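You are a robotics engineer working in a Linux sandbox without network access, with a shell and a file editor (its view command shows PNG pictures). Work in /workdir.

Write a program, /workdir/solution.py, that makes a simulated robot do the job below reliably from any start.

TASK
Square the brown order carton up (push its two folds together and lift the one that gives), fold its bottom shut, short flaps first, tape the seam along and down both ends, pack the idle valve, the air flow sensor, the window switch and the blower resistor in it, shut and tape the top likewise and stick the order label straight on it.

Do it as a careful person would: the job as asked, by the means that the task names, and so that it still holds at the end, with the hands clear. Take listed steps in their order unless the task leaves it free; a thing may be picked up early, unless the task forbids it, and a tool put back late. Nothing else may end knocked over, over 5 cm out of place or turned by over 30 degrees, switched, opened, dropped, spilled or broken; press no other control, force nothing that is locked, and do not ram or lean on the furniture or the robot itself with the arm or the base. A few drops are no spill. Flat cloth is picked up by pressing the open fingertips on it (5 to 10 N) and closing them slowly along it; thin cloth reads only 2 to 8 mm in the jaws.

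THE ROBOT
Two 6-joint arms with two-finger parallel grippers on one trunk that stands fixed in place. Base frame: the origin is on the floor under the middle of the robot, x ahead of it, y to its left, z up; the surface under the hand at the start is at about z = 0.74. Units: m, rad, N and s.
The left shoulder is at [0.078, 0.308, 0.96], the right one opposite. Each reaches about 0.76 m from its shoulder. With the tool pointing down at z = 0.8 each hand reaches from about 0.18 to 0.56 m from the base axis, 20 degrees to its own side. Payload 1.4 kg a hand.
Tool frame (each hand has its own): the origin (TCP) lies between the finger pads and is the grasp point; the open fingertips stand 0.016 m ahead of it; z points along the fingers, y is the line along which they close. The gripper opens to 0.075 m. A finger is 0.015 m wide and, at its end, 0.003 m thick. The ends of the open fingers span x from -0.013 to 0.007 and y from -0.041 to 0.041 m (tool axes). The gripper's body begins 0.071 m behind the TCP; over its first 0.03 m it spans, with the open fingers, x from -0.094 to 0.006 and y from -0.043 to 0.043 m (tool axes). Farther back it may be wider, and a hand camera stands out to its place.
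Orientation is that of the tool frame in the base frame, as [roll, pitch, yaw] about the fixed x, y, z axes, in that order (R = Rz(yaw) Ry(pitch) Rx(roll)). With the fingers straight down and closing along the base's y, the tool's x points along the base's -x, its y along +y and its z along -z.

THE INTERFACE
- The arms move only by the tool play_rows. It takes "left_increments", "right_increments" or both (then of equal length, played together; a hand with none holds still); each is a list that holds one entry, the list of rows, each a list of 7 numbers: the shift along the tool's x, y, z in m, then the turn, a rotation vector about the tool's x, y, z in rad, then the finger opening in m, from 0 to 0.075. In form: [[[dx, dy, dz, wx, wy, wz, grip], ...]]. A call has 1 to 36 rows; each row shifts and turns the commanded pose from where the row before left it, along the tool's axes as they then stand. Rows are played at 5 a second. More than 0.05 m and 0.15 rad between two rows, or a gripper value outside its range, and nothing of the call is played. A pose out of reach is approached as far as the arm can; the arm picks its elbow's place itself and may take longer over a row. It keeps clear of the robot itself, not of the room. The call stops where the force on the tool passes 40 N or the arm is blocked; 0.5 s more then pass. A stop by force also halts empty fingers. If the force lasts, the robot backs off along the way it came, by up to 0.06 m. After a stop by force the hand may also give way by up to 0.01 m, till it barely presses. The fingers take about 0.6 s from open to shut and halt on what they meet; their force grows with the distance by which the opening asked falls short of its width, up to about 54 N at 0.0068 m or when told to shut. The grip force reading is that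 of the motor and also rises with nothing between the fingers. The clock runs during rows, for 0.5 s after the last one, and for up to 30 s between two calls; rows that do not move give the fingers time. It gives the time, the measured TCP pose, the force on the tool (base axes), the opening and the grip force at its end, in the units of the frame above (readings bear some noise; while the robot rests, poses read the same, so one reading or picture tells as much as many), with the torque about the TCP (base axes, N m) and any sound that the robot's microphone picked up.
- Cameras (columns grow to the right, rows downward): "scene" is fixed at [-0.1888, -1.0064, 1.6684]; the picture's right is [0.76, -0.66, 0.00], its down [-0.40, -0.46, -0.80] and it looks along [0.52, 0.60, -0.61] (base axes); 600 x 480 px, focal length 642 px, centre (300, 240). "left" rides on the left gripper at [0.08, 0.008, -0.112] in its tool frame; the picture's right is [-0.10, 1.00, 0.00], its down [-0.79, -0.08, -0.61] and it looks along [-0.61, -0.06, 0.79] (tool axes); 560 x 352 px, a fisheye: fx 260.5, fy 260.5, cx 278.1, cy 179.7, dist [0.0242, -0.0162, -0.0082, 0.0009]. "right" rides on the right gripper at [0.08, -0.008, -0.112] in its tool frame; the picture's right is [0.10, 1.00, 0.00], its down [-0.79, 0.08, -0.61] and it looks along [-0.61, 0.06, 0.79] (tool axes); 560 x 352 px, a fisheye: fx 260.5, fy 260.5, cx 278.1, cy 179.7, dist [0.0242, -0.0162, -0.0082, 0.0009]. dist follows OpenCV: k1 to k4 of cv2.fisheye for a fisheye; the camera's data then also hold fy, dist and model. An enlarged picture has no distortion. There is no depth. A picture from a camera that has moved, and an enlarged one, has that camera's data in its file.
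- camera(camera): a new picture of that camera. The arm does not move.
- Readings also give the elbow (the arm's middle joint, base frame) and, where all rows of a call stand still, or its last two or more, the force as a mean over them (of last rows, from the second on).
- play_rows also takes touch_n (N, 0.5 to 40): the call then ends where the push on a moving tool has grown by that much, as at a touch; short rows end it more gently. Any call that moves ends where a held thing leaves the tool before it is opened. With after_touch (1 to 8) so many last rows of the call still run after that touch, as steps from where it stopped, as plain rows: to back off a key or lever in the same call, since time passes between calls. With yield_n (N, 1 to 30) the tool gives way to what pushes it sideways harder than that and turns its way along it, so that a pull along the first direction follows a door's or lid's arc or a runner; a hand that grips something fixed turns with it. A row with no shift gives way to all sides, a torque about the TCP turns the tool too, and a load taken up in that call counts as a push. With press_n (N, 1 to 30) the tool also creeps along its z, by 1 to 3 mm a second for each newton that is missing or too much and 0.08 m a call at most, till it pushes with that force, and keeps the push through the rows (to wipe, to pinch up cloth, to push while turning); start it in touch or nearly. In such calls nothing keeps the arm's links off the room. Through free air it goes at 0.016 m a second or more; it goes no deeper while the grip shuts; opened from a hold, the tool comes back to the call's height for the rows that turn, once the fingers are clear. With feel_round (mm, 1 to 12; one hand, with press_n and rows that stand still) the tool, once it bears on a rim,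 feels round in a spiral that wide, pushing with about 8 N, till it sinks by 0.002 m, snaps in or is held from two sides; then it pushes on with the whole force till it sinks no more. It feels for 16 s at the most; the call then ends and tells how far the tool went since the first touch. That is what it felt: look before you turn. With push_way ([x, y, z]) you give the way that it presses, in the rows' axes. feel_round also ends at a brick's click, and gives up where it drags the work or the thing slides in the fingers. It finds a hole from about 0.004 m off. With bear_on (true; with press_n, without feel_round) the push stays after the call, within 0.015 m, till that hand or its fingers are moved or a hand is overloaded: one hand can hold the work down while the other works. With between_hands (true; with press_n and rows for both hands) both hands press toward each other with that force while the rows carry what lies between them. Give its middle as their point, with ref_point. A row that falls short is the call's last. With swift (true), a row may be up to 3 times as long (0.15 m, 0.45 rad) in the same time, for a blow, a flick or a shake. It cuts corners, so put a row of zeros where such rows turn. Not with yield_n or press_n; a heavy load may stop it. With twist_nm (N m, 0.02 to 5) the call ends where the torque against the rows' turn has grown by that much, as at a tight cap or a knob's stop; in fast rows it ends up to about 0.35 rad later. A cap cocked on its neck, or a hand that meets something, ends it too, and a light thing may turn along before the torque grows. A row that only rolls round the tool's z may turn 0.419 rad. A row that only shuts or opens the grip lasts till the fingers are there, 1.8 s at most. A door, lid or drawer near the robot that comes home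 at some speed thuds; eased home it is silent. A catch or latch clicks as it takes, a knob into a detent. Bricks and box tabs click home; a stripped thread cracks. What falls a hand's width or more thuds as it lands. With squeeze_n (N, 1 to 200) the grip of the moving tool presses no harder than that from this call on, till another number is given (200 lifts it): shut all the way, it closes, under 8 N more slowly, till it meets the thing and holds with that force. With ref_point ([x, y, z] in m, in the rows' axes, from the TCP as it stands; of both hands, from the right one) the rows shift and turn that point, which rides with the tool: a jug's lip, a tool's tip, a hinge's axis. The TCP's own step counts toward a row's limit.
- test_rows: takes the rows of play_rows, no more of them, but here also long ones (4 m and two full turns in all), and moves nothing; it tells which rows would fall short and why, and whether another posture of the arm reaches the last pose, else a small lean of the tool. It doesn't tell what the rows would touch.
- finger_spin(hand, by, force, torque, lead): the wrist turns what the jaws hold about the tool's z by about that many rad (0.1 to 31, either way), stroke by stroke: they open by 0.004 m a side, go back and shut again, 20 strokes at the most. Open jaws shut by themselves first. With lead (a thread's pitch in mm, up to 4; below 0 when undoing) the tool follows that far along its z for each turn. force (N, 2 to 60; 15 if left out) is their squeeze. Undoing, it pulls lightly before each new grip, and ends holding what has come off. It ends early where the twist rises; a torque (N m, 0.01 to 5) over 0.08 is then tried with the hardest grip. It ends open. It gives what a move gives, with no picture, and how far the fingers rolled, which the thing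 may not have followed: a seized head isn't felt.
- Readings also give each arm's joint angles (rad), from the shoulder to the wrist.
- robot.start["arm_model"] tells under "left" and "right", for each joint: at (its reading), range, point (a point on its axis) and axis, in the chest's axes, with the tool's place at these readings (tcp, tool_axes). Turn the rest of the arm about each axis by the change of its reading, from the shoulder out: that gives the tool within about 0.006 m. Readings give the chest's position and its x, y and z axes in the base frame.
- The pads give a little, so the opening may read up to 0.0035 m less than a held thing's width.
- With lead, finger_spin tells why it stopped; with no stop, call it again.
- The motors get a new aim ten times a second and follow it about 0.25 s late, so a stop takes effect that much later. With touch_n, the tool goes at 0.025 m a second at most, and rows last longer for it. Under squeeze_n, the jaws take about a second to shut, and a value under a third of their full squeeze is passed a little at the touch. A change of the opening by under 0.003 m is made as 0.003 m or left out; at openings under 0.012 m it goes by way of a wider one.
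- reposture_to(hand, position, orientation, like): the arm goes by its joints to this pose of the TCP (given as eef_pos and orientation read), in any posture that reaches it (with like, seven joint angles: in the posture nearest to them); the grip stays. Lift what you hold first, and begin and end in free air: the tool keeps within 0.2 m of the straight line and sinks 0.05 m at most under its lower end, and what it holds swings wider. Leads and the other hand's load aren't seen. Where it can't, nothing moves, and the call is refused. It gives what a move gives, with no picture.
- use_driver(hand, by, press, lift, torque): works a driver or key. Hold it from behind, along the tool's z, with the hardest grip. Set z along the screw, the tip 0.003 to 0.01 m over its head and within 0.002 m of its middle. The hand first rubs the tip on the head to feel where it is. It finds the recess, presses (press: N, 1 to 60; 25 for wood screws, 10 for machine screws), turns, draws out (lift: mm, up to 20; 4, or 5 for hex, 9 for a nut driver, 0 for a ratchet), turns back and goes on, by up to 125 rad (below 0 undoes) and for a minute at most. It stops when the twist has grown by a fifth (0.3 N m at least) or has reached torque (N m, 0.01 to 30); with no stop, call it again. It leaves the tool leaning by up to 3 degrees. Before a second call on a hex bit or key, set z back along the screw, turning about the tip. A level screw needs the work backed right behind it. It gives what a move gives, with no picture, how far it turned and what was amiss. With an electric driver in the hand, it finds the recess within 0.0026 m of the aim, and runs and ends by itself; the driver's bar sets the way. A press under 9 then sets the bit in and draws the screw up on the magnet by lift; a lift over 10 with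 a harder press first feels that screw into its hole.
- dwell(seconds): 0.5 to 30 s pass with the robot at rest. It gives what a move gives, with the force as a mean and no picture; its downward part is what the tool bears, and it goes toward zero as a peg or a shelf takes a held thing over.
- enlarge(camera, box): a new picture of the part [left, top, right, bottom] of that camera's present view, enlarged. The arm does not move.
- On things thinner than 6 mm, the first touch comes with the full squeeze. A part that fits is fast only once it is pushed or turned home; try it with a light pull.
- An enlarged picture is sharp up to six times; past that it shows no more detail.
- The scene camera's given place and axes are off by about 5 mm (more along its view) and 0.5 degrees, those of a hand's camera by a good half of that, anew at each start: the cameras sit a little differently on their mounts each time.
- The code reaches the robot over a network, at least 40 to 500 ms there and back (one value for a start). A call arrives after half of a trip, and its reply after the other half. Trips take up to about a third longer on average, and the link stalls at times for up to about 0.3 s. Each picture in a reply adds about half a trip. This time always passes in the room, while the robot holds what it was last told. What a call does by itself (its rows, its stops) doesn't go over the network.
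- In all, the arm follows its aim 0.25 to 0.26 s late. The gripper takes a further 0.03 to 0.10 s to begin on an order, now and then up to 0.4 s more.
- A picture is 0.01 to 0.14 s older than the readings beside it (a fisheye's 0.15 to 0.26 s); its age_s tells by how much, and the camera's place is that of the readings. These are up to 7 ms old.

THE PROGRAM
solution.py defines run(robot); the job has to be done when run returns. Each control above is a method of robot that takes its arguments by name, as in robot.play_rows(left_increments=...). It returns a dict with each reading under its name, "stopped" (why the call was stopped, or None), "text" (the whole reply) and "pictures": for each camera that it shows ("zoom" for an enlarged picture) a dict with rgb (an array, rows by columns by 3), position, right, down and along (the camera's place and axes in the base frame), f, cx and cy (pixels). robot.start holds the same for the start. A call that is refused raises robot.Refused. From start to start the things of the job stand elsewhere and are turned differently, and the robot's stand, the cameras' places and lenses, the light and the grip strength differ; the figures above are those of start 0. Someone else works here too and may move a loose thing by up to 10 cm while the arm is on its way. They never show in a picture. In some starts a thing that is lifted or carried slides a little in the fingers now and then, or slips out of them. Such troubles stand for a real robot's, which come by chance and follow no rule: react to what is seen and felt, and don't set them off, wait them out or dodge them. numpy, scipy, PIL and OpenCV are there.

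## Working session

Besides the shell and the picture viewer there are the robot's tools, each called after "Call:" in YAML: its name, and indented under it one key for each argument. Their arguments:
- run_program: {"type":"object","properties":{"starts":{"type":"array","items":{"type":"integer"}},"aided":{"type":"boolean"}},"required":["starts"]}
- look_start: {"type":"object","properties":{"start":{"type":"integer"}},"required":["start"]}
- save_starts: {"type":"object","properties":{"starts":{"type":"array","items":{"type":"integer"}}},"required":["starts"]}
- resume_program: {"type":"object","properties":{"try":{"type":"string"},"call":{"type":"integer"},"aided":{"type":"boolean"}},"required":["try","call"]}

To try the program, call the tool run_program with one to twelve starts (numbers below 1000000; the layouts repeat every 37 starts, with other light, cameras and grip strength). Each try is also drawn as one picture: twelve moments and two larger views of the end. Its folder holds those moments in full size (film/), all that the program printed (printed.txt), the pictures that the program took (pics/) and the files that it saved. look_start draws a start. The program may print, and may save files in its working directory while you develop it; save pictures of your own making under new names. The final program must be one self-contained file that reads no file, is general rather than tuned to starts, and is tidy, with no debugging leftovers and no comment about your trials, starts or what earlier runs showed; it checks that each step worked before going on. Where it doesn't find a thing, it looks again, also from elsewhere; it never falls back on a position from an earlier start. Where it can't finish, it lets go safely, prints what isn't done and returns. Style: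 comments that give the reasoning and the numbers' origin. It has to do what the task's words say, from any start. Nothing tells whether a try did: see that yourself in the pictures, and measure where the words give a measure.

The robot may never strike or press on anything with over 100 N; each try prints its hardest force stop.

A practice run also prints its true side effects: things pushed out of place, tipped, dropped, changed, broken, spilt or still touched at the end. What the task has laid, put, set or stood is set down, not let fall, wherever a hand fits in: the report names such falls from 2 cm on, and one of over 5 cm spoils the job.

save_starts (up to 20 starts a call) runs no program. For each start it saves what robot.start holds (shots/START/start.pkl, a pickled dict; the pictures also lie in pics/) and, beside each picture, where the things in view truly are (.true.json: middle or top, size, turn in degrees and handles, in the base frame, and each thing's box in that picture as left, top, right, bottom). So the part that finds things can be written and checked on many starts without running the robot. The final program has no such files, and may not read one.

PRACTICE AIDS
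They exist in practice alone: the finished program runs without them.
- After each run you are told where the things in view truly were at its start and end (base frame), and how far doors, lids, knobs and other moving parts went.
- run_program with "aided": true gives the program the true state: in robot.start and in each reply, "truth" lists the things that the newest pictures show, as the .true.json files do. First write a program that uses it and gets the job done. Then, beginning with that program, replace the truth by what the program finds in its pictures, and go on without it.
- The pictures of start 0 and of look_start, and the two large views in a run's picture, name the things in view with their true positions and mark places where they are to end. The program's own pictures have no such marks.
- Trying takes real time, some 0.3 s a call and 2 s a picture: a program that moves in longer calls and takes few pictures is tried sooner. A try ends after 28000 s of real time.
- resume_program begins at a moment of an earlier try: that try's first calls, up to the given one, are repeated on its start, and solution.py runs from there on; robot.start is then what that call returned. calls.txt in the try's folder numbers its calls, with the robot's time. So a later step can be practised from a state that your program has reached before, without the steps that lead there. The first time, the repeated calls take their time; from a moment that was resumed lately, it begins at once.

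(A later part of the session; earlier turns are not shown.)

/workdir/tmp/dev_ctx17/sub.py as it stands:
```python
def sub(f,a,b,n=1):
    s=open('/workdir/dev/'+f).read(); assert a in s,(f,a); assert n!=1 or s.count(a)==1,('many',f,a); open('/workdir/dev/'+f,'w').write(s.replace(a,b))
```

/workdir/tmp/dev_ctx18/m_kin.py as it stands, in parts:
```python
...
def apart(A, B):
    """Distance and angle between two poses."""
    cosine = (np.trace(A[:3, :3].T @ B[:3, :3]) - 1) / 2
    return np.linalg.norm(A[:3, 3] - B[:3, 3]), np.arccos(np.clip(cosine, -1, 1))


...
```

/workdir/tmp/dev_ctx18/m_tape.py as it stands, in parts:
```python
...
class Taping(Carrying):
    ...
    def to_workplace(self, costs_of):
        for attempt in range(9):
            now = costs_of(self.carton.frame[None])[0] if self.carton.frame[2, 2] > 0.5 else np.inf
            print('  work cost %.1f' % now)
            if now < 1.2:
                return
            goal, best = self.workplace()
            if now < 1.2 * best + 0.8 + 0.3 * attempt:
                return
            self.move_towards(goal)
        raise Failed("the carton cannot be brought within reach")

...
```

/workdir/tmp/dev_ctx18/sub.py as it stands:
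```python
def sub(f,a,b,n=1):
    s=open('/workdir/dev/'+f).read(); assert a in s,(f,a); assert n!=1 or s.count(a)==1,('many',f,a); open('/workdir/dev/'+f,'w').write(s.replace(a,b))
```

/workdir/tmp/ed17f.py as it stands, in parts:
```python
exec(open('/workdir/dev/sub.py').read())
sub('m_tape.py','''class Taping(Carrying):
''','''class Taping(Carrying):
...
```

```bash
cd /workdir; python3 - <<'E'
exec(open('/workdir/dev/sub.py').read())
sub('m_tape.py','''            if now < 1.2 * best + 0.8 + 0.3 * attempt:
                return
''','''            if now < 1.2 * best + 0.8 + 0.3 * attempt or np.less(apart(self.carton.frame, goal), (0.008 + 0.001 * attempt, 0.06)).all():
                return
''')
E
for r in 124 126 127 129 130 133 134 135; do echo "== $r: $(grep -c . runs/105_start$r/log.txt) $(grep '^DONE' runs/105_start$r/log.txt | cut -c1-100)"; grep -n "MISSED\|^ >>\|>> \[" runs/105_start$r/log.txt | cut -c1-160; done; cat dev/x_run.py; cat dev/go.sh
```

```text
== 124: 364 
104:   >> [182] left hand out of reach, approached as far as the arm can: row 21 (row 21: the arm would meet the other arm; short by 0.01 m and 0.017 rad)
105:   >> [183] left hand out of reach, approached as far as the arm can: row 1 (row 1: the arm would meet the other arm; short by 0.035 m and 0.07 rad)
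106:   >> [183] right hand out of reach, approached as far as the arm can: row 1 (row 1: the arm would meet the other arm; short by 0.01 m and 0.017 rad)
107:   >> [184] left hand out of reach, approached as far as the arm can: row 1 (row 1: the arm would meet the other arm; short by 0.045 m and 0.105 rad)
108:   >> [184] right hand out of reach, approached as far as the arm can: row 1 (row 1: the arm would meet the other arm; short by 0.016 m and 0.035 rad)
109:   >> [185] left hand out of reach, approached as far as the arm can: row 1 (row 1: the arm would meet the other arm; short by 0.044 m and 0.105 rad)
110:   >> [185] right hand out of reach, approached as far as the arm can: row 1 (row 1: the arm would meet the other arm; short by 0.019 m and 0.052 rad)
112:   >> [189] left hand out of reach, approached as far as the arm can: row 1 (row 1: the arm would meet the other arm; short by 0.005 m and 0.017 rad)
114:   >> [190] right hand out of reach, approached as far as the arm can: row 1 (row 1: the arm would meet the other arm; short by 0.04 m and 0.087 rad)
116:MISSED the long flaps do not shut
117:   >> [191] left hand out of reach, approached as far as the arm can: row 1 (row 1: the arm would meet the other arm; short by 0.04 m and 0.105 rad)
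118:   >> [192] left hand out of reach, approached as far as the arm can: row 1 (row 1: the arm would meet the other arm; short by 0.032 m and 0.052 rad)
119:   >> [197] right hand out of reach, approached as far as the arm can: row 2 (row 2: the arm would meet the other arm; short by 0.005 m and 0.0 rad)
136:   >> [245] heard: rip
138:   >> [247] heard: rip
140:   >> [249] heard: rip
141:   >> [251] heard: rip
143:   >> [254] heard: rip, rip
146:   >> [260] heard: rip, rip
148:   >> [262] heard: rip, rip, rip
150:   >> [264] heard: rip, rip
152:   >> [269] heard: rip
161:   >> [289] heard: snap
304:   >> [568] heard: rip
306:   >> [570] heard: rip
308:   >> [572] heard: rip
309:   >> [575] heard: rip
311:   >> [577] heard: rip, rip
314:   >> [583] heard: rip, rip
316:   >> [585] heard: rip, rip, rip
318:   >> [587] heard: rip, rip
320:   >> [591] heard: rip
329:   >> [612] heard: snap
== 126: 427 
117:   >> [209] heard: rip
119:   >> [211] heard: rip
121:   >> [216] heard: rip
123:   >> [218] heard: rip, rip
126:   >> [224] heard: rip, rip
128:   >> [226] heard: rip, rip
130:   >> [228] heard: rip, rip
132:   >> [231] right hand out of reach, approached as far as the arm can: row 7 (row 7: the arm would meet the other arm; short by 0.009 m and 0.017 rad)
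134:   >> [236] heard: rip
136:   >> [241] heard: rip
143:   >> [254] heard: snap
167:   >> [310] heard: rip
169:   >> [312] heard: rip
171:   >> [316] heard: rip
173:   >> [319] heard: rip, rip, rip
176:   >> [325] heard: rip, rip
178:   >> [327] heard: rip, rip
180:   >> [329] heard: rip, rip
182:   >> [332] right hand out of reach, approached as far as the arm can: row 6 (row 6: the arm would meet the other arm; short by 0.004 m and 0.017 rad)
184:   >> [337] heard: rip
186:   >> [341] heard: rip
189:   >> [343] heard: snap
363:   >> [666] heard: rip
365:   >> [668] heard: rip
367:   >> [673] heard: rip
369:   >> [675] heard: rip, rip
372:   >> [681] heard: rip, rip
374:   >> [683] heard: rip, rip
376:   >> [685] heard: rip, rip
378:   >> [688] right hand out of reach, approached as far as the arm can: row 8 (row 8: the arm would meet the other arm; short by 0.006 m and 0.017 rad)
379:   >> [691] heard: rip
381:   >> [693] heard: rip
383:   >> [697] heard: rip
386:   >> [699] heard: snap
== 127: 424 
44:   >> [93] stopped in row 22 (left hand): the arm was blocked (arm near the other arm); the commanded pose is now the measured one
45:   >> [96] left hand out of reach, approached as far as the arm can: row 1 (row 1: the arm would meet the other arm; short by 0.009 m and 0.017 rad)
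46:   >> [96] the right upper arm leant on something, up to 10 N
52:   >> [105] stopped in row 33 (left hand): the arm was blocked (hand on something outside); the commanded pose is now the measured one
147:   >> [286] heard: rip
149:   >> [288] heard: rip
151:   >> [293] heard: rip
153:   >> [295] heard: rip, rip, rip
156:   >> [301] heard: rip, rip
158:   >> [303] heard: rip, rip, rip
160:   >> [305] heard: rip, rip
163:   >> [312] heard: rip
165:   >> [315] heard: rip
167:   >> [316] heard: rip
169:   >> [317] heard: rip, snap
336:   >> [625] heard: rip
338:   >> [627] heard: rip
342:   >> [636] heard: snap
343:MISSED the tape has not taken
361:   >> [694] heard: rip
363:   >> [696] heard: rip, rip
365:   >> [701] heard: rip
367:   >> [703] heard: rip, rip
370:   >> [709] heard: rip, rip
372:   >> [711] heard: rip, rip, rip
374:   >> [713] heard: rip
376:   >> [715] heard: rip
377:   >> [716] right hand out of reach, approached as far as the arm can: row 5 (row 5: the arm would meet the other arm; short by 0.007 m and 0.017 rad)
378:   >> [719] heard: rip
381:   >> [723] heard: rip
384:   >> [725] heard: snap
== 129: 367 
110:   >> [207] heard: rip
112:   >> [209] heard: rip
114:   >> [214] heard: rip
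116:   >> [216] heard: rip, rip, rip
119:   >> [222] heard: rip, rip
121:   >> [224] heard: rip, rip, rip
123:   >> [226] heard: rip, rip
125:   >> [231] heard: rip
127:   >> [233] heard: rip
131:   >> [236] heard: snap
308:   >> [574] heard: rip
310:   >> [576] heard: rip
312:   >> [581] heard: rip
314:   >> [583] heard: rip, rip, rip
317:   >> [589] heard: rip, rip
319:   >> [591] heard: rip, rip, rip
321:   >> [593] heard: rip, rip
323:   >> [598] heard: rip
326:   >> [602] heard: rip
328:   >> [603] heard: rip
330:   >> [604] heard: rip, snap
333:   >> [615] right hand out of reach, approached as far as the arm can: row 1 (row 1: the arm can't take that pose from this posture; short by 0.0 m and 0.05
== 130: 428 
11:   >> [51] right hand out of reach, approached as far as the arm can: row 1 (row 1: the arm can't take that pose from this posture; short by 0.0 m and 0.052 
119:   >> [242] heard: rip
121:   >> [244] heard: rip
123:   >> [246] heard: rip
124:   >> [249] heard: rip
126:   >> [251] heard: rip, rip, rip
129:   >> [257] heard: rip, rip
131:   >> [259] heard: rip, rip, rip
133:   >> [261] heard: rip, rip
135:   >> [266] heard: rip
137:   >> [268] heard: rip
141:   >> [271] heard: snap
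253:   >> [503] stopped in row 11 (right hand): the held thing left the tool; the commanded pose is now the measured one
254:MISSED stopped in row 11 (right hand): the held thing left the tool; the commanded pose is now the measured one
331:   >> [639] heard: rip
333:   >> [641] heard: rip
335:   >> [646] heard: rip
337:   >> [648] heard: rip, rip
340:   >> [654] heard: rip, rip
342:   >> [656] heard: rip, rip
344:   >> [658] heard: rip, rip
346:   >> [663] heard: rip
349:   >> [668] heard: rip
350:   >> [670] heard: snap, rip
353:   >> [672] heard: snap
371:   >> [723] heard: rip
373:   >> [725] heard: rip
375:   >> [730] heard: rip
377:   >> [732] heard: rip, rip
380:   >> [738] heard: rip, rip
382:   >> [740] heard: rip, rip
384:   >> [742] heard: rip, rip
386:   >> [747] heard: rip
388:   >> [749] heard: rip
390:   >> [752] heard: rip
393:   >> [754] heard: snap
== 133: 370 
112:   >> [207] heard: rip
114:   >> [210] heard: rip
118:   >> [219] heard: snap
119:MISSED the tape has not taken
142:   >> [287] heard: rip
144:   >> [289] heard: rip
146:   >> [294] heard: rip
148:   >> [296] heard: rip, rip, rip
151:   >> [302] heard: rip, rip
153:   >> [304] heard: rip, rip, rip
155:   >> [306] heard: rip
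158:   >> [313] heard: rip
160:   >> [316] heard: rip
163:   >> [318] heard: snap
312:   >> [624] heard: rip
314:   >> [626] heard: rip
316:   >> [631] heard: rip
318:   >> [633] heard: rip, rip, rip
321:   >> [639] heard: rip, rip
323:   >> [641] heard: rip, rip
325:   >> [643] heard: rip, rip
327:   >> [645] heard: rip
329:   >> [650] heard: rip
331:   >> [653] heard: rip
334:   >> [655] heard: snap
== 134: 461 
11:   >> [33] right hand out of reach, approached as far as the arm can: row 16 (row 16: the arm would meet the other arm; short by 0.011 m and 0.035 rad)
12:   >> [34] right hand out of reach, approached as far as the arm can: row 1 (row 1: the arm would meet the other arm; short by 0.025 m and 0.122 rad)
13:   >> [36] left hand out of reach, approached as far as the arm can: row 1 (row 1: the arm would meet the other arm; short by 0.014 m and 0.052 rad)
14:   >> [36] right hand out of reach, approached as far as the arm can: row 1 (row 1: the arm would meet the other arm; short by 0.022 m and 0.105 rad)
15:   >> [36] stopped in row 2 (left hand): the arm was blocked (arm near the other arm); the commanded pose is now the measured one
16:MISSED stopped in row 2 (left hand): the arm was blocked (arm near the other arm); the commanded pose is now the measured one
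17:   >> [41] right hand out of reach, approached as far as the arm can: row 1 (row 1: the arm would meet the other arm; short by 0.009 m and 0.017 rad)
18:   >> [42] right hand out of reach, approached as far as the arm can: row 1 (row 1: the arm would meet the other arm; short by 0.024 m and 0.035 rad)
22:   >> [47] right hand out of reach, approached as far as the arm can: row 16 (row 16: the arm would meet the other arm; short by 0.008 m and 0.035 rad)
23:   >> [48] left hand out of reach, approached as far as the arm can: row 1 (row 1: the arm would meet the other arm; short by 0.043 m and 0.07 rad)
24:   >> [48] right hand out of reach, approached as far as the arm can: row 1 (row 1: the arm would meet the other arm; short by 0.022 m and 0.105 rad)
25:   >> [49] left hand out of reach, approached as far as the arm can: row 1 (row 1: the arm would meet the other arm; short by 0.019 m and 0.035 rad)
26:   >> [49] right hand out of reach, approached as far as the arm can: row 1 (row 1: the arm would meet the other arm; short by 0.007 m and 0.035 rad)
27:   >> [49] stopped in row 1 (left hand): the arm was blocked (arm near the other arm); the commanded pose is now the measured one
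28:MISSED stopped in row 1 (left hand): the arm was blocked (arm near the other arm); the commanded pose is now the measured one
29:   >> [53] left hand out of reach, approached as far as the arm can: row 2 (row 2: the arm would meet the other arm; short by 0.007 m and 0.0 rad)
30:   >> [54] right hand out of reach, approached as far as the arm can: row 1 (row 1: the arm would meet the other arm; short by 0.008 m and 0.017 rad)
34:   >> [59] right hand out of reach, approached as far as the arm can: row 16 (row 16: the arm would meet the other arm; short by 0.015 m and 0.052 rad)
35:   >> [60] right hand out of reach, approached as far as the arm can: row 1 (row 1: the arm would meet the other arm; short by 0.014 m and 0.07 rad)
36:   >> [63] left hand out of reach, approached as far as the arm can: row 1 (row 1: the arm would meet the other arm; short by 0.011 m and 0.017 rad)
37:   >> [68] stopped in row 17 (left hand): the arm was blocked (arm near the other arm); the commanded pose is now the measured one
38:MISSED stopped in row 17 (left hand): the arm was blocked (arm near the other arm); the commanded pose is now the measured one
42:   >> [78] right hand out of reach, approached as far as the arm can: row 16 (row 16: the arm would meet the other arm; short by 0.008 m and 0.035 rad)
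43:   >> [79] right hand out of reach, approached as far as the arm can: row 1 (row 1: the arm would meet the other arm; short by 0.016 m and 0.087 rad)
44:   >> [81] left hand out of reach, approached as far as the arm can: row 1 (row 1: the arm would meet the other arm; short by 0.016 m and 0.017 rad)
45:   >> [81] right hand out of reach, approached as far as the arm can: row 1 (row 1: the arm would meet the other arm; short by 0.024 m and 0.087 rad)
46:   >> [82] left hand out of reach, approached as far as the arm can: row 1 (row 1: the arm would meet the other arm; short by 0.012 m and 0.035 rad)
47:   >> [82] right hand out of reach, approached as far as the arm can: row 1 (row 1: the arm would meet the other arm; short by 0.022 m and 0.07 rad)
48:   >> [82] stopped in row 1 (left hand): the arm was blocked (arm near the other arm); the commanded pose is now the measured one
49:MISSED stopped in row 1 (left hand): the arm was blocked (arm near the other arm); the commanded pose is now the measured one
50:   >> [88] right hand out of reach, approached as far as the arm can: row 1 (row 1: the arm would meet the other arm; short by 0.03 m and 0.035 rad)
54:   >> [93] right hand out of reach, approached as far as the arm can: row 16 (row 16: the arm would meet the other arm; short by 0.008 m and 0.035 rad)
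55:   >> [94] right hand out of reach, approached as far as the arm can: row 1 (row 1: the arm would meet the other arm; short by 0.024 m and 0.105 rad)
56:   >> [96] right hand out of reach, approached as far as the arm can: row 1 (row 1: the arm would meet the other arm; short by 0.026 m and 0.122 rad)
57:   >> [97] right hand out of reach, approached as far as the arm can: row 1 (row 1: the arm would meet the other arm; short by 0.016 m and 0.07 rad)
58:   >> [98] right hand out of reach, approached as far as the arm can: row 1 (row 1: the arm would meet the other arm; short by 0.029 m and 0.14 rad)
59:   >> [100] right hand out of reach, approached as far as the arm can: row 1 (row 1: the arm would meet the other arm; short by 0.025 m and 0.07 rad)
60:   >> [102] right hand out of reach, approached as far as the arm can: row 1 (row 1: the arm would meet the other arm; short by 0.017 m and 0.035 rad)
63:   >> [103] left hand out of reach, approached as far as the arm can: row 1 (row 1: the arm would meet the other arm; short by 0.014 m and 0.017 rad)
64:   >> [103] right hand out of reach, approached as far as the arm can: row 1 (row 1: the arm would meet the other arm; short by 0.022 m and 0.052 rad)
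65:   >> [103] the right forearm leant on something, up to 7 N
66:   >> [104] left hand out of reach, approached as far as the arm can: row 1 (row 1: the arm would meet the other arm; short by 0.044 m and 0.07 rad)
67:   >> [104] the right forearm leant on something, up to 7 N
134:   >> [224] stopped in row 11 (right hand): the held thing left the tool; the commanded pose is now the measured one
135:MISSED stopped in row 11 (right hand): the held thing left the tool; the commanded pose is now the measured one
204:   >> [361] heard: rip
207:   >> [365] heard: rip
208:   >> [368] heard: rip
210:   >> [370] heard: rip, rip
213:   >> [376] heard: rip, rip
215:   >> [378] heard: rip, rip, rip
217:   >> [380] heard: rip
219:   >> [385] heard: rip
221:   >> [387] heard: rip
223:   >> [391] heard: rip
226:   >> [393] heard: snap
229:   >> [404] right hand out of reach, approached as far as the arm can: row 1 (row 1: the arm can't take that pose from this posture; short by 0.0 m and 0.05
280:MISSED something is in the way
291:MISSED the right arm finds no clear way
299:   >> [559] the right forearm leant on something, up to 6 N
301:   >> [560] the right forearm leant on something, up to 6 N
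302:   >> [561] the right forearm leant on something, up to 7 N
303:   >> [562] the right forearm leant on something, up to 8 N
402:   >> [745] heard: rip
404:   >> [747] heard: rip
406:   >> [752] heard: rip
408:   >> [754] heard: rip, rip
411:   >> [760] heard: rip, rip
413:   >> [762] heard: rip, rip, rip
415:   >> [764] heard: rip
417:   >> [766] heard: rip
419:   >> [771] heard: rip
421:   >> [775] heard: rip
423:   >> [776] heard: rip
425:   >> [777] heard: snap
== 135: 422 
110:   >> [199] heard: rip
113:   >> [203] heard: rip
114:   >> [206] heard: rip
116:   >> [208] heard: rip, rip
119:   >> [214] heard: rip, rip
121:   >> [216] heard: rip, rip
123:   >> [218] heard: rip, rip
125:   >> [221] right hand out of reach, approached as far as the arm can: row 9 (row 9: the arm would meet the other arm; short by 0.012 m and 0.017 rad)
126:   >> [222] right hand out of reach, approached as far as the arm can: row 1 (row 1: the arm would meet the other arm; short by 0.018 m and 0.07 rad)
127:   >> [223] right hand out of reach, approached as far as the arm can: row 1 (row 1: the arm would meet the other arm; short by 0.024 m and 0.07 rad)
132:   >> [236] heard: rip
137:   >> [241] heard: snap
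155:   >> [292] heard: rip
158:   >> [296] heard: rip
159:   >> [299] heard: rip
161:   >> [301] heard: rip, rip
164:   >> [307] heard: rip, rip
166:   >> [309] heard: rip, rip
168:   >> [311] heard: rip, rip
170:   >> [314] right hand out of reach, approached as far as the arm can: row 10 (row 10: the arm would meet the other arm; short by 0.008 m and 0.0 rad)
171:   >> [314] the left forearm leant on something, up to 4 N
172:   >> [316] the left forearm leant on something, up to 6 N
173:   >> [317] heard: rip
175:   >> [319] heard: rip
177:   >> [323] heard: rip
180:   >> [325] heard: snap
294:   >> [558] stopped in row 11 (right hand): the held thing left the tool; the commanded pose is now the measured one
295:MISSED stopped in row 11 (right hand): the held thing left the tool; the commanded pose is now the measured one
365:   >> [692] heard: rip
367:   >> [694] heard: rip
369:   >> [699] heard: rip
371:   >> [701] heard: rip, rip
374:   >> [707] heard: rip, rip
376:   >> [709] heard: rip, rip, rip
378:   >> [711] heard: rip, rip
380:   >> [716] heard: rip
382:   >> [718] heard: rip
386:   >> [721] heard: snap
import builtins,traceback
if not DRY:
    _LOG=open('log.txt','w')
    def print(*a,**k): k.pop('file',0); builtins.print(*a,file=_LOG,flush=True,**k)
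def run(robot):
    global TRACE
    TRACE=not DRY
    g=Job(robot); steps=g.steps(); k=FIRST
    if RESUME and not DRY: load(g,*RESUME); FIX(g)
    try:
        for k in range(0 if DRY else FIRST,LAST):
            print('== %d %s [%d] t=%.0f'%(k,steps[k][0],NCALL[0],g.readings['clock']))
            g.persist(steps[k][1]); save(g,'s%d'%(k+1) if k else 'found')
        builtins.print('DONE',LAST)
    except (Failed,robot.Refused) as e:
        if DRY: raise
        print(traceback.format_exc()); builtins.print('FAILED step',k,e)
    except Exception:
        print(traceback.format_exc()); raise
    g.let_go(); DRY or box_true(g)
RESUME=None; FIRST=0; LAST=13; LIMIT=9000; FIX=lambda g:None
#!/bin/bash
# go.sh 'settings' : build the dev program
cd /workdir; echo "$1" | dev/mk.sh $(cat dev/mods) x_run
```

```bash
cd /workdir; cat dev/m_carry.py | sed -n 1,170p
```

```text
# ------------------------------------------------------------------ carrying and turning the carton

class Carrying(Folding):

    def places(self, yaws):
        """Frames in which the carton would stand on the table, and the room round each."""
        frames = all_standing(np.arange(0.3, 0.63, 0.02), np.arange(-0.5, 0.2, 0.025), yaws, self.table + self.carton.height)
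        room = self.room_round(frames, hull(self.carton.height))
        return frames[room > 0.02], room[room > 0.02]

    def carried(self, place):
        """The carton's frames on its way to a place, in sixths, its lowest corner 0.03 over the table."""
        middle, points = pose(-WALL / 2 * Z), hull(self.carton.height).corners()
        frames = [between(self.carton.frame @ middle, place @ middle, t) @ inv(middle) for t in np.linspace(0, 1, 7)]
        return np.array([pose((self.table + 0.03 - at(frame, points)[:, 2].min()) * Z) @ frame for frame in frames] + [place])

    def pinches(self):
        """The best holds on the middle of a long flap, where a lift does not shear the carton. Of a lying carton
        it is the upper one; the jaws may meet it up to 45 degrees too steep, for they tip the carton up anyway.
        The flap then stays bent by a quarter of that, so each hold is given with it bent and with it straight."""
        carton, found = self.carton, []
        lying = carton.frame[2, 2] < 0.5
        holds = grid((-0.025, 0, 0.025), range(-70, 71, 10), (1, -1))
        for side, edge, sixths in product(SIDES, SIDES, range(4 if lying else 1)):
            if carton.crease(edge)[2, 3] > self.table + 0.05:
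                meets = astride(holds, carton, edge, 0, -15 * sixths, FLAP - BITE)
                grips = np.stack([astride(holds, carton, edge, bend, bend, FLAP - BITE) for bend in (-4 * sixths, 0)], 1)
                boxes = self.boxes("carton") + carton.boxes(**{edge: 180})
                costs = np.maximum(*(self.strain(side, pose(back * carton.frame[:3, 2]) @ meets, boxes, opening=0.045, alone=True)[1]
                                     for back in (0, 0.04)))
                costs += 10 * np.abs(holds[:, 0]) + (holds[:, 1] / 100) ** 2 + 0.1 * sixths ** 2
                found += [(costs[k], side, sixths, meets[k], inv(carton.frame) @ grips[k]) for k in np.argsort(costs)[:20]]
        if not found:
            raise Failed("no flap of the carton can be taken")
        return [pinch for pinch in found if pinch[0] < min(pinch[0] for pinch in found) + 2]

    def plan_carry(self, goal):
        """The hold and the way that bring the carton nearest to the goal."""
        carton, yaw = self.carton, heading(self.carton.frame[:3, 0])
        goal = goal @ pose(R=rot(Z, 180 * (goal[:3, 0] @ carton.frame[:3, 0] < 0)))
        places = np.concatenate([[goal], self.places(yaw + np.arange(-60, 61, 20))[0]])
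        shortfall, plans = remoteness(places, goal), []
        shortfall = 8 * shortfall + (shortfall > 0.005)
        for cost, side, sixths, meet, (grip, straight) in self.pinches():
            room = inverse(side, pose(0.05 * Z) @ places @ grip)[1]
            for k in np.argsort(shortfall + over(0.2 - room, 0.12)).take([0, 1, 5, 25, 125], mode="clip"):
                frames = self.carried(places[k])[sixths:]
                worst = self.strain(side, frames @ grip, self.boxes("carton"), opening=0, alone=True)[1].max()
                cramped = over(0.025 - self.room_round(frames[1:], hull(carton.height), 1).min(), 0.015)
                plans.append((cost + worst + cramped + shortfall[k], side, meet, grip, straight, frames))
        return min(plans, key=lambda plan: plan[0])

    def carry_towards(self, goal):
        """Take the carton by a long flap, stand it up if it lies, and carry it as near to the goal as one hold allows."""
        carton = self.carton
        cost, side, meet, grip, straight, frames = self.plan_carry(goal)
        arm, askew = self.arm[side], apart(meet, carton.frame @ straight)[1]
        note(self, side, [meet, frames[-1] @ grip], [cost, 1000 + np.degrees(askew), 1000 + remoteness(frames[-1], goal)])
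        self.make_room(side)
        self.go(side, pose(0.04 * carton.frame[:3, 2]) @ meet, 0.045)
        self.settle(side, within=0.003)
        self.line({side: meet}, pace=0.012)
        # Jaws that meet the flap askew bend it up as they shut, so they rise meanwhile.
        gap = 2 * CARD + BITE * np.tan(askew)
        self.set_grip(side, gap, 2, squeeze_n=30)
        self.line({side: pose((FLAP - BITE) * np.sin(askew) * Z) @ meet}, pace=0.005, grip={side: (gap, 0)})
        self.grasp(side, (CARD / 4, 3 * CARD), 30)
        trace(self, side, 'pinch %.4f' % arm.gap)
        arm.weight = CARTON_WEIGHT
        try:
            self.line({side: list(frames[:-1] @ grip)}, pace=0.018)
            trace(self, side, 'over %.4f' % arm.gap)
            self.line({side: [frames[-1] @ grip, frames[-1] @ straight]}, pace=0.008)
        finally:
            carton.frame = arm.tool @ inv(grip)
        arm.empty()
        self.set_grip(side, 0.04)
        self.line({side: pose(0.045 * Z) @ arm.aim})
        self.expect(Carton(frames[-1] @ pose(R=rot(Z, 180 * (frames[-1][:3, 0] @ goal[:3, 0] < 0))), carton.height, carton.shear, carton.folded))
        self.face(side, self.carton.corners(), 0.38)              # from right above a flap its outline tells little

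    def move_towards(self, goal):
        if self.packed or self.carton.folded[RIGHT]:              # too heavy to hang by a flap, or without a standing one
            return self.shove_carton(goal)
        try:
            self.carry_towards(goal)
            self.find_carton(shear=5)
        except Missed:
            self.find_fallen(2)

    def find_fallen(self, count):
        """It lies on one of that many sides."""
        self.carton, *rivals = self.carton.resting(self.table)[:count]
        self.expect(self.carton)
        self.let_go()
        self.find_carton(rivals, shear=5)

    def plan_turn(self, frame, pivot, goal):
        """Where the fingertips go on the short walls, the moves that they make together, and the cost."""
        start, end, axis = at(frame, pivot), at(goal, pivot), frame[:3, 0]
        reach = np.hypot(SHORT / 2 + CARD + abs(pivot[1]), self.carton.height + pivot[2])
        moves = [pose(), pose((*end[:2], self.table + reach + 0.015) - start), pose(end - start)]
        tips, costs = {}, []
        for side in SIDES:
            outward = axis * np.sign(axis[1] * FOOT[side][1])
            spot = start + (LONG / 2 + CARD) * outward
            R = attitudes(side, spot, range(-30, 81, 10), range(-70, 71, 10))
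            R = R[rise(R, outward) > 8]
            # The carton swings round, so the hand keeps behind the whole plane of its wall.
            balls = hand_balls(0)[6:]
            R = R[(((balls[:, :3] - TIP) @ np.swapaxes(R, 1, 2)) @ outward - balls[:, 3]).min(1) > 0.008]
            off, liking = pose(0.025 * outward), over(25 - rise(R, outward), 25) + slippery(R, outward)
            tips[side], cost = self.easiest(side, poking(spot, R, outward), moves + [off, moves[-1] @ off], self.boxes("carton"),
                                            liking, opening=0, alone=True)
            costs.append(cost)
        return tips, moves, max(costs)

    def quarter_turn(self, pivot, goal):
        """Two fingertips take the carton by its short walls, off its balance, and lift: it swings round under them."""
        carton, axis = self.carton, self.carton.frame[:3, 0]
        tips, moves, cost = self.plan_turn(carton.frame, pivot, goal)
        outward = {side: axis * np.sign(axis[1] * FOOT[side][1]) for side in SIDES}
        note(self, RIGHT, [tips[RIGHT]], [cost])
        self.go_both({side: pose(0.025 * outward[side]) @ tips[side] for side in SIDES})
        self.settle(*SIDES)
        self.line(tips, pace=0.005)
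        self.stay(SIDES, 4, push={side: -10 * outward[side] for side in SIDES})       # the joints' give takes 3 N of it
        for arm in self.arm.values():
            arm.weight, arm.weight_at = CARTON_WEIGHT / 2, TIP
        self.line({side: moves[1] @ tips[side] for side in SIDES}, pace=0.006, rest=5)
        trace(self, LEFT, 'up'); trace(self, RIGHT, 'up'); TRACE and box_true(self)
        # Fingertips that have lost the carton spring together by 0.04 and more; then they keep above it.
        end = moves[1 if length(self.arm[LEFT].tip - self.arm[RIGHT].tip) < LONG - 0.015 else 2]
        self.line({side: end @ tips[side] for side in SIDES}, pace=0.006)
        for arm in self.arm.values():
            arm.weight = 0
        self.stay(SIDES, 6, push=dict.fromkeys(SIDES, 0 * Z))
        self.line({side: pose(0.025 * outward[side]) @ end @ tips[side] for side in SIDES}, pace=0.012)
        self.expect(Carton(goal, carton.height, carton.shear, carton.folded))

    def onto_side(self, frame):
        """The pivot, level with the balance of the carton, that lays it on a long wall in its place, and how it then lies."""
        height = self.carton.height
        return (0, -0.06, -0.064), frame @ pose((0, height / 2, SHORT / 2 + CARD - height), rot(X, -90))

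    def turning_cost(self, frame):
        return self.plan_turn(frame, *self.onto_side(frame))[2] + over(0.06 - self.room_round(frame[None], hull(self.carton.height))[0], 0.04)

    def turn_upright(self):
        """The taped bottom makes the carton stiff enough to be held between two fingertips. First it is shoved
        round until its ends face the two hands."""
        for attempt in range(12):
            before, frame, height = self.carton, self.carton.frame, self.carton.height
            if frame[2, 2] < -0.5:
                return self.expect(Carton(frame @ pose(-WALL * Z, rot(X, 180)), WALL + CARD / 2))
            if frame[2, 2] > 0.5:
                places, room = self.places(range(-95, -69, 5))
                places = places[np.argsort(over(0.08 - room, 0.04) + 8 * remoteness(places, frame))[:60:5]]
                goal = self.better_place(frame, places, self.turning_cost, 0.2 * 1.5 ** attempt)
                if goal is not None:
                    self.shove_carton(goal)
                    continue
                save(self, 'shoved')
                self.quarter_turn(*self.onto_side(frame))
            else:
                way = np.sign(frame[2, 1])
                self.quarter_turn((0, 0, 0.012 - WALL), frame @ pose((0, -way * (SHORT + CARD) / 2, -height / 2), rot(X, 90 * way)))
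            self.find_carton([before] + [carton for carton in self.carton.resting(self.table)[1:] if carton.frame[2, 2] < -0.5])
        raise Failed("the carton cannot be turned over")
```

```bash
cd /workdir; sed -n '5,16p;19,21p;31,33p;39,41p;51,53p;61,62p;68,72p' runs/105_start134/log.txt | cut -c1-200; echo; sed -n '128,140p;276,305p' runs/105_start134/log.txt | cut -c1-220; echo; sed -n '250,260p' runs/105_start130/log.txt | cut -c1-220;  sed -n '292,300p' runs/105_start135/log.txt | cut -c1-220; cat dev/m_shove.py
```

```text
== 1 making room [29] t=47
SAVED s2 after call 29 t=47
== 2 squaring the carton up [29] t=47
  cost here 1801.2 best 1.2
drag left[   0.  1019.8] [(0, 0, 98), (0, 0, 99), (0, 0, 100), (0, 0, 100), (0, 0, 100)]
drag right[   0.03 1117.38] [(15, -1, -70), (10, -1, -69), (5, -1, -68), (0, 0, -67), (0, 0, -65)]
   >> [33] right hand out of reach, approached as far as the arm can: row 16 (row 16: the arm would meet the other arm; short by 0.011 m and 0.035 rad)
   >> [34] right hand out of reach, approached as far as the arm can: row 1 (row 1: the arm would meet the other arm; short by 0.025 m and 0.122 rad)
   >> [36] left hand out of reach, approached as far as the arm can: row 1 (row 1: the arm would meet the other arm; short by 0.014 m and 0.052 rad)
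   >> [36] right hand out of reach, approached as far as the arm can: row 1 (row 1: the arm would meet the other arm; short by 0.022 m and 0.105 rad)
   >> [36] stopped in row 2 (left hand): the arm was blocked (arm near the other arm); the commanded pose is now the measured one
MISSED stopped in row 2 (left hand): the arm was blocked (arm near the other arm); the commanded pose is now the measured one
  cost here 1801.2 best 1.2
drag left[   0.  1019.8] [(0, 0, 98), (0, 0, 99), (0, 0, 100), (0, 0, 100), (0, 0, 100)]
drag right[   0.03 1117.38] [(15, -1, -70), (10, -1, -69), (5, -1, -68), (0, 0, -67), (0, 0, -65)]
  cost here 1801.2 best 1.2
drag left[   0.  1019.8] [(0, 0, 98), (0, 0, 99), (0, 0, 100), (0, 0, 100), (0, 0, 100)]
drag right[   0.03 1117.38] [(15, -1, -70), (10, -1, -69), (5, -1, -68), (0, 0, -67), (0, 0, -65)]
  cost here 1801.2 best 1.2
drag left[   0.  1019.8] [(0, 0, 98), (0, 0, 99), (0, 0, 100), (0, 0, 100), (0, 0, 100)]
drag right[   0.03 1117.38] [(15, -1, -70), (10, -1, -69), (5, -1, -68), (0, 0, -67), (0, 0, -65)]
  cost here 1801.2 best 1.2
drag left[   0.  1019.8] [(0, 0, 98), (0, 0, 99), (0, 0, 100), (0, 0, 100), (0, 0, 100)]
drag right[   0.03 1117.38] [(15, -1, -70), (10, -1, -69), (5, -1, -68), (0, 0, -67), (0, 0, -65)]
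   l there err [-23.   4.  -3.] [-6.  4.  9.]
   r there err [113.   6.   0.] [-1. -1.  7.]
  flat now [ 0.452 -0.124] -21
  cost here 440.0 best 0.8
drag left[   0.02 1074.52] [(0, 0, 96), (0, 0, 98), (0, 0, 99), (5, 0, 102), (10, 0, 103)]
drag right[   0.   1063.38] [(5, 1, 83), (0, 0, 82), (0, 0, 81), (0, 0, 81), (0, 0, 82)]
   l there err [ 3.  6. -2.] [ 2. -3.  2.]

   r 70 err [ -6.  16. -16.] [4. 3. 4.]
   r 88 err [-9. 11. -9.] [-4. -2.  2.]
   r 106 err [ 1. 22. -6.] [-5. -1.  2.]
   r 120 err [-5. 23. -9.] [0. 2. 4.]
  seen [221] t=494 match 0.923 [ 0.464 -0.149  0.88 ] yaw -49.1 shear -1.0 moved [6. 2.] | true bbf=-3 lbf=64 rbf=63 lw=88 [-11.   7.  -4.] 1.2
squeeze_crease right[979.39   3.66] [(20, -5, -32), (12, 8, -34), (13, 8, -33), (13, 8, -33), (15, 4, -34)]
   >> [224] stopped in row 11 (right hand): the held thing left the tool; the commanded pose is now the measured one
MISSED stopped in row 11 (right hand): the held thing left the tool; the commanded pose is now the measured one
  seen [236] t=526 match 0.966 [ 0.46  -0.162  0.88 ] yaw -44.1 shear -3.6 moved [ -4. -13.] | true bbf=-3 lbf=64 rbf=100 lw=88 [-5.  3. -4.] 2.0
  work cost 1.1
stroke_flap left[0.16  inf 0.23 1.75] [(75, -2, -29), (75, -2, -29), (75, -1, -20), (75, -1, -20), (75, -1, -20), (70, -1, -20), (60, 0, -10), (50, 0, -10)]
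   l 12 err [-17.  15. -64.] [-0.  0.  2.]
   l 15 err [-17.  15. -67.] [-4.  4. -1.]
  parts [505] 0.311 0.112 y40 m0.57 | 0.310 0.110 y40 m0.00
gap 0.0493
stow right[2.3] [(4, 25, -109), (-4, 24, -109), (-8, 24, -108), (-8, 24, -110), (-8, 24, -108), (-8, 24, -108), (-8, 24, -108)]
   r down 0.0490 err [-9. 12. 45.] [ 2. -4. 21.]
MISSED something is in the way
   r down 0.0490 err [2. 3. 5.] [-2.  1.  2.]
  seen [525] t=1115 match 0.979 [ 0.455 -0.137  0.797] yaw -54.3 shear 0.0 moved [-19.  11.] | true ltf=15 lw=90 [-9.  3. -3.] -0.9
  parts [528] 0.364 0.200 y-4 m0.72 | 0.472 0.253 y1 m0.88 | 0.312 0.109 y37 m0.52
  work cost 2.3
workplace right[0.18] [(65, 52, -20)]
shove right[   0.   1083.87 1028.65] [(30, 5, 91)]
  shove from [ 0.455 -0.137] -54 to [ 0.486 -0.111] -43 goal [ 0.5   -0.125] -40
  seen [536] t=1135 match 0.991 [ 0.482 -0.118  0.797] yaw -39.3 shear 0.0 moved [-3. -7.] | true ltf=15 lw=90 [-4.  1. -3.] 1.0
  work cost 0.0
pack_next right[1.1] [(-17, 26, -108)]
MISSED the right arm finds no clear way
  seen [545] t=1156 match 0.977 [ 0.481 -0.116  0.797] yaw -39.1 shear 0.0 moved [-1.  2.] | true ltf=15 [-5.  3. -3.] 1.2
  parts [548] 0.365 0.200 y-5 m0.74 | 0.471 0.253 y2 m0.87 | 0.312 0.109 y38 m0.52
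  work cost 0.1
pack_next right[1.1] [(-17, 26, -108)]
  parts [553] 0.311 0.115 y38 m0.56 | 0.312 0.109 y38 m0.00
gap 0.0493
stow right[3.6] [(6, 29, -109), (-2, 28, -109), (-7, 27, -111), (-10, 27, -109), (-17, 26, -108), (-17, 26, -108), (-17, 26, -108)]
   >> [559] the right forearm leant on something, up to 6 N
   r down 0.0493 err [24. 11. 17.] [1. 0. 4.]
   >> [560] the right forearm leant on something, up to 6 N
   >> [561] the right forearm leant on something, up to 7 N
   >> [562] the right forearm leant on something, up to 8 N
  seen [565] t=1201 match 0.984 [ 0.474 -0.145  0.797] yaw -52.0 shear 0.0 moved [ -7. -28.] | true ltf=15 lw=90 [ 2. -9. -3.] -0.9
   true i [-335.  128.  -82.] y39 t0 | a [-45.   6. -67.] y-2 t38 | w [-38.  46. -78.] y-12 t5 | b [-307.  247.  -85.] y52 t0

   r 106 err [32. -3. 26.] [-4. -0.  6.]
  seen [499] t=1138 match 0.951 [ 0.441 -0.196  0.792] yaw -49.5 shear 0.0 moved [-6. 11.] | true ltf=66 rtf=37 lw=88 [-15.  -6.   1.] -0.5
squeeze_crease right[903.65   3.27] [(3, -4, -36), (0, 0, -38), (0, 0, -37), (0, 0, -38), (3, -4, -37)]
   >> [503] stopped in row 11 (right hand): the held thing left the tool; the commanded pose is now the measured one
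MISSED stopped in row 11 (right hand): the held thing left the tool; the commanded pose is now the measured one
  seen [516] t=1177 match 0.970 [ 0.443 -0.205  0.792] yaw -48.8 shear 0.0 moved [ 2. -9.] | true ltf=66 rtf=93 lw=88 [-17.  -8.   1.] -1.2
  work cost 1.9
workplace right[0.72] [(64, 54, -22)]
shove right[   0.   1021.2  1010.34] [(29, 7, 87)]
  shove from [ 0.443 -0.205] -49 to [ 0.45  -0.199] -50 goal [ 0.46 -0.2 ] -50
  seen [525] t=1200 match 0.969 [ 0.445 -0.205  0.792] yaw -49.1 shear 0.0 moved [-5. -6.] | true ltf=66 rtf=93 lw=88 [-15.  -9.   1.] -0.9
  seen [555] t=1416 match 0.940 [ 0.496 -0.176  0.795] yaw -45.3 shear 0.0 moved [-1.  1.] | true ltf=65 rtf=65 lw=88 [-1. 14. -6.] 0.9
squeeze_crease right[1262.99    3.43] [(15, 6, -41), (11, 10, -42), (11, 10, -41), (11, 10, -41), (15, 6, -42)]
   >> [558] stopped in row 11 (right hand): the held thing left the tool; the commanded pose is now the measured one
MISSED stopped in row 11 (right hand): the held thing left the tool; the commanded pose is now the measured one
  seen [571] t=1455 match 0.950 [ 0.499 -0.179  0.795] yaw -44.8 shear 0.0 moved [ 3. -3.] | true ltf=65 rtf=95 [-0. 13. -6.] 0.9
  work cost 1.1
stroke_flap right[0.15  inf 0.11 1.75] [(24, -72, 23), (26, -71, 22), (28, -69, 24), (31, -66, 26), (30, -64, 31), (27, -63, 39), (28, -51, 43), (26, -40, 49)]
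   r 12 err [ -7.  -1. -28.] [-0.  1.  1.]
   r 15 err [ -5.  -4. -32.] [2. 4. 2.]

# ------------------------------------------------------------------ shoving and dragging things over the table

GYRATION = 0.135                              # about how far from its middle the carton bears on the table


def all_standing(xs, ys, yaws, z):
    x, y, yaw = grid(xs, ys, yaws).T
    return pose(np.c_[x, y, 0 * x + z], frame_zx(Z, arm_plane(np.radians(yaw))[0]))


def at_each(frames, points):
    return points @ np.swapaxes(frames[:, :3, :3], 1, 2) + frames[:, None, :3, 3]


def hull(height, top=FLAP):
    """The carton as one box in its own frame."""
    return Box(pose(), (-LONG / 2 - CARD, -SHORT / 2 - CARD, -height), (LONG / 2 + CARD, SHORT / 2 + CARD, top))


def remoteness(frames, goal):
    """About how far the corners of cartons lie from the goal's. Half a turn changes nothing."""
    return length(frames[..., :2, 3] - goal[:2, 3]) + 0.15 * np.arccos(np.abs(frames[..., :3, 0] @ goal[:3, 0]).clip(0, 1))


class Shoving(Finding):

    def room_round(self, frames, thing, overhang=0.02, boxes=None):
        """How clear of the other things and of the table's edge a box would be in each frame."""
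        points = at_each(frames, thing.points())
        return np.min([box.distance(points).min(1) for box in boxes or self.boxes("carton")]
                      + [within(self.outline, points).min(1) + overhang], 0)

    def better_place(self, frame, places, cost_at, gain):
        """The nearby place that makes the next step easiest, if it gains that much over the present one."""
        now = cost_at(frame)
        costs = [cost_at(place) + 3 * remoteness(place, frame) for place in places if now > gain]
        print('  cost here %.1f best %.1f' % (now, min(costs, default=now)))
        return places[np.argmin(costs)] if min(costs, default=now) < now - gain else None

    def shove_carton(self, goal):
        carton = self.carton
        carton.frame = self.shove(carton.frame, hull(carton.height, 0).placed(carton.frame), GYRATION, goal, self.solids["carton"])
        self.find_carton()

    def plan_shove(self, side, edge, inward, depth, moves, boxes):
        """The pose in which the shut fingers reach that deep past a point of an upper edge, and its cost."""
        R = attitudes(side, edge, range(-30, 61, 10), range(-60, 61, 15), range(-100, 101, 25))
        R = R[(rise(R, -inward) > -35) & (rise(R, Z) > 15)]
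        tips, ridges = (ends @ np.swapaxes(R, 1, 2) for ends in (RIDGE_START, RIDGE_WAY))
        lowest = tips[..., 2].min(1, keepdims=True)
        under = np.concatenate([tips, tips + ridges * ((lowest + depth - tips[..., 2]) / ridges[..., 2]).clip(0)[..., None]], 1)
        foremost = under[np.arange(len(R)), (under @ inward).argmax(1)]
        options = pose(edge - np.c_[foremost[:, :2], lowest + depth], R)
        return self.easiest(side, options, [pose(-0.018 * inward), pose(0.03 * Z - 0.018 * inward), *moves], boxes, over(10 - rise(R, -inward), 45),
                            touching=4, opening=0, alone=True)

    def shove(self, frame, thing, gyration, goal, own):
        """One push with a fingertip on a side of a box, towards the goal and with a second push in mind. frame lies at the
        thing's balance; own are its boxes among the solids. Gives the frame that should result."""
        boxes, shape = self.boxes(*own), thing.placed(inv(frame))
        depth, stride, pushes = min(2 * thing.half[2], 0.03), gyration / 27, []
        for turn, aside in product(INWARD.values(), np.linspace(-0.7, 0.7, 5)):
            inward, along = rot(Z, turn).T[:2]
            spot = at(shape.frame, (aside * along - inward + Z) * shape.half)
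            # With dry friction it slides along the push and turns by the push's leverage.
            step = pose(stride * inward, turn_by(stride * cross(spot, inward) * Z / gyration ** 2))
            where = at(frame, spot), frame[:3, :3] @ inward, depth
            cost, side = min((self.plan_shove(side, *where, [], boxes)[1], side) for side in SIDES)
            if cost < 4 and min(box.distance(where[0] - 0.018 * where[1] - depth * Z) for box in boxes) > 0.008:
                pushes += [(cost, side, where, np.array([np.linalg.matrix_power(step, k) for k in range(0, count, 2)]))
                           for count in range(3, 20, 2)]
        if not pushes:
            return frame
        ease, steps = np.array([push[0] for push in pushes]) / 100, np.array([push[3][-1] for push in pushes])
        first = remoteness(frame @ steps, goal)
        second = (remoteness((frame @ steps)[:, None] @ steps, goal) + ease + 0.015).min(1)
        wanted = min(0.03, self.room_round(frame[None], shape, 0.05, boxes)[0])
        costs = 0.25 * first + np.minimum(first, second) + over(wanted - self.room_round(frame @ steps, shape, 0.05, boxes), 0.08)
        plans = []
        for k in np.argsort(costs + ease)[:40]:
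            _, side, where, way = pushes[k]
            if len(plans) < 8:
                moves = frame @ way @ inv(frame)
                T, cost = self.plan_shove(side, *where, moves[-1:], boxes)
                plans += [(costs[k] + cost / 100 + over(cost - 4, 10), side, where[1], T, moves, cost)] * bool(cost < 6)
        if not plans:
            return frame
        _, side, inward, T, moves, cost = min(plans, key=lambda plan: plan[0])
        note(self, side, [T], [cost, 1000 + 1000 * remoteness(frame, goal), 1000 + 1000 * remoteness(moves[-1] @ frame, goal)])
        print('  shove from', frame[:2, 3].round(3), round(heading(frame[:3, 0])), 'to', (moves[-1] @ frame)[:2, 3].round(3), round(heading((moves[-1] @ frame)[:3, 0])), 'goal', goal[:2, 3].round(3), round(heading(goal[:3, 0])))
        off = pose(-0.018 * inward) @ T
        self.make_room(side)
        self.go(side, pose(0.03 * Z) @ off, 0)
        self.line({side: off}, pace=0.008, push={side: -Z * (thing.half[2] < 0.02)})       # by a low thing it slides on the table
        self.line({side: list(moves @ T)}, pace=0.008)
        self.line({side: [moves[-1] @ off, pose(0.03 * Z) @ moves[-1] @ off]}, pace=0.012, push={side: 0 * Z})
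        return moves[-1] @ frame

    def plan_drag(self, side, track, boxes):
        R = attitudes(side, track.mean(0), range(0, 76, 5))
        steps = [poking(spot, R, Z) for spot in track]
        # The thing may hang back by a step, and the arm must not be stretched straight then.
        liking = [1 + R[:, 2, 2] + slippery(R, Z) + over(-inverse(side, before)[1], 0.05) for before in steps[:1] + steps[:-1]]
        return self.choose(side, steps, [boxes] * len(track), liking, touching=4, opening=0, alone=True)

    def drag(self, tracks, press, boxes):
        """Fingertips bear on a thing's top and take it along their tracks. The table holds back with some 0.4 of the pressure."""
        ways = {side: self.plan_drag(side, track, boxes)[0] for side, track in tracks.items()}
        for side, track in tracks.items(): note(self, side, ways[side], [self.plan_drag(side, track, boxes)[1], 1000 + 1000 * length(track[-1] - track[0])])
        for side in SIDES:
            self.park(side)
        for side, way in ways.items():
            self.go(side, pose(0.025 * Z) @ way[0], 0)
        self.settle(*ways, within=0.003)
        self.line({side: way[0] for side, way in ways.items()}, pace=0.008)
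        self.stay(ways, 3, push=dict.fromkeys(ways, -press * Z))
        self.line(ways, pace=0.006, rest=2, push={side: press * (0.4 * unit(track[-1] - track[0]) - Z) for side, track in tracks.items()})
        for side in ways: trace(self, side, 'there')
        self.line({side: pose(0.04 * Z) @ way[-1] for side, way in ways.items()}, pace=0.008, push=dict.fromkeys(ways, 0 * Z))

    def draw_in(self, frame, own, spot, press, costs_of):
        """Drag a thing by one spot to a place nearby where it is much easier to take, if there is one. Gives its frame."""
        boxes, shifts = self.boxes(*own), grid(*[np.linspace(-0.1, 0.1, 9)] * 2, [0])
        room = np.min([self.room_round(pose(share * shifts), box, 0, boxes) for box in own for share in (0.5, 1)], 0)
        staying = length(shifts).argmin()
        costs = costs_of(pose(shifts) @ frame) + over(min(0.02, room[staying]) - room, 0.003) + 10 * length(shifts)
        track = at(frame, spot) + np.linspace(0, shifts[costs.argmin()], 3)
        cost, side = min((self.plan_drag(side, track, boxes)[1], side) for side in SIDES)
        print('  draw in: %.1f to %.1f, reach %.1f' % (costs[staying], costs.min(), cost), shifts[costs.argmin()])
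        if cost > 8 or costs.min() > 0.7 * costs[staying]:
            return frame
        self.drag({side: track}, press, boxes)
        return pose(track[-1] - track[0]) @ frame
```

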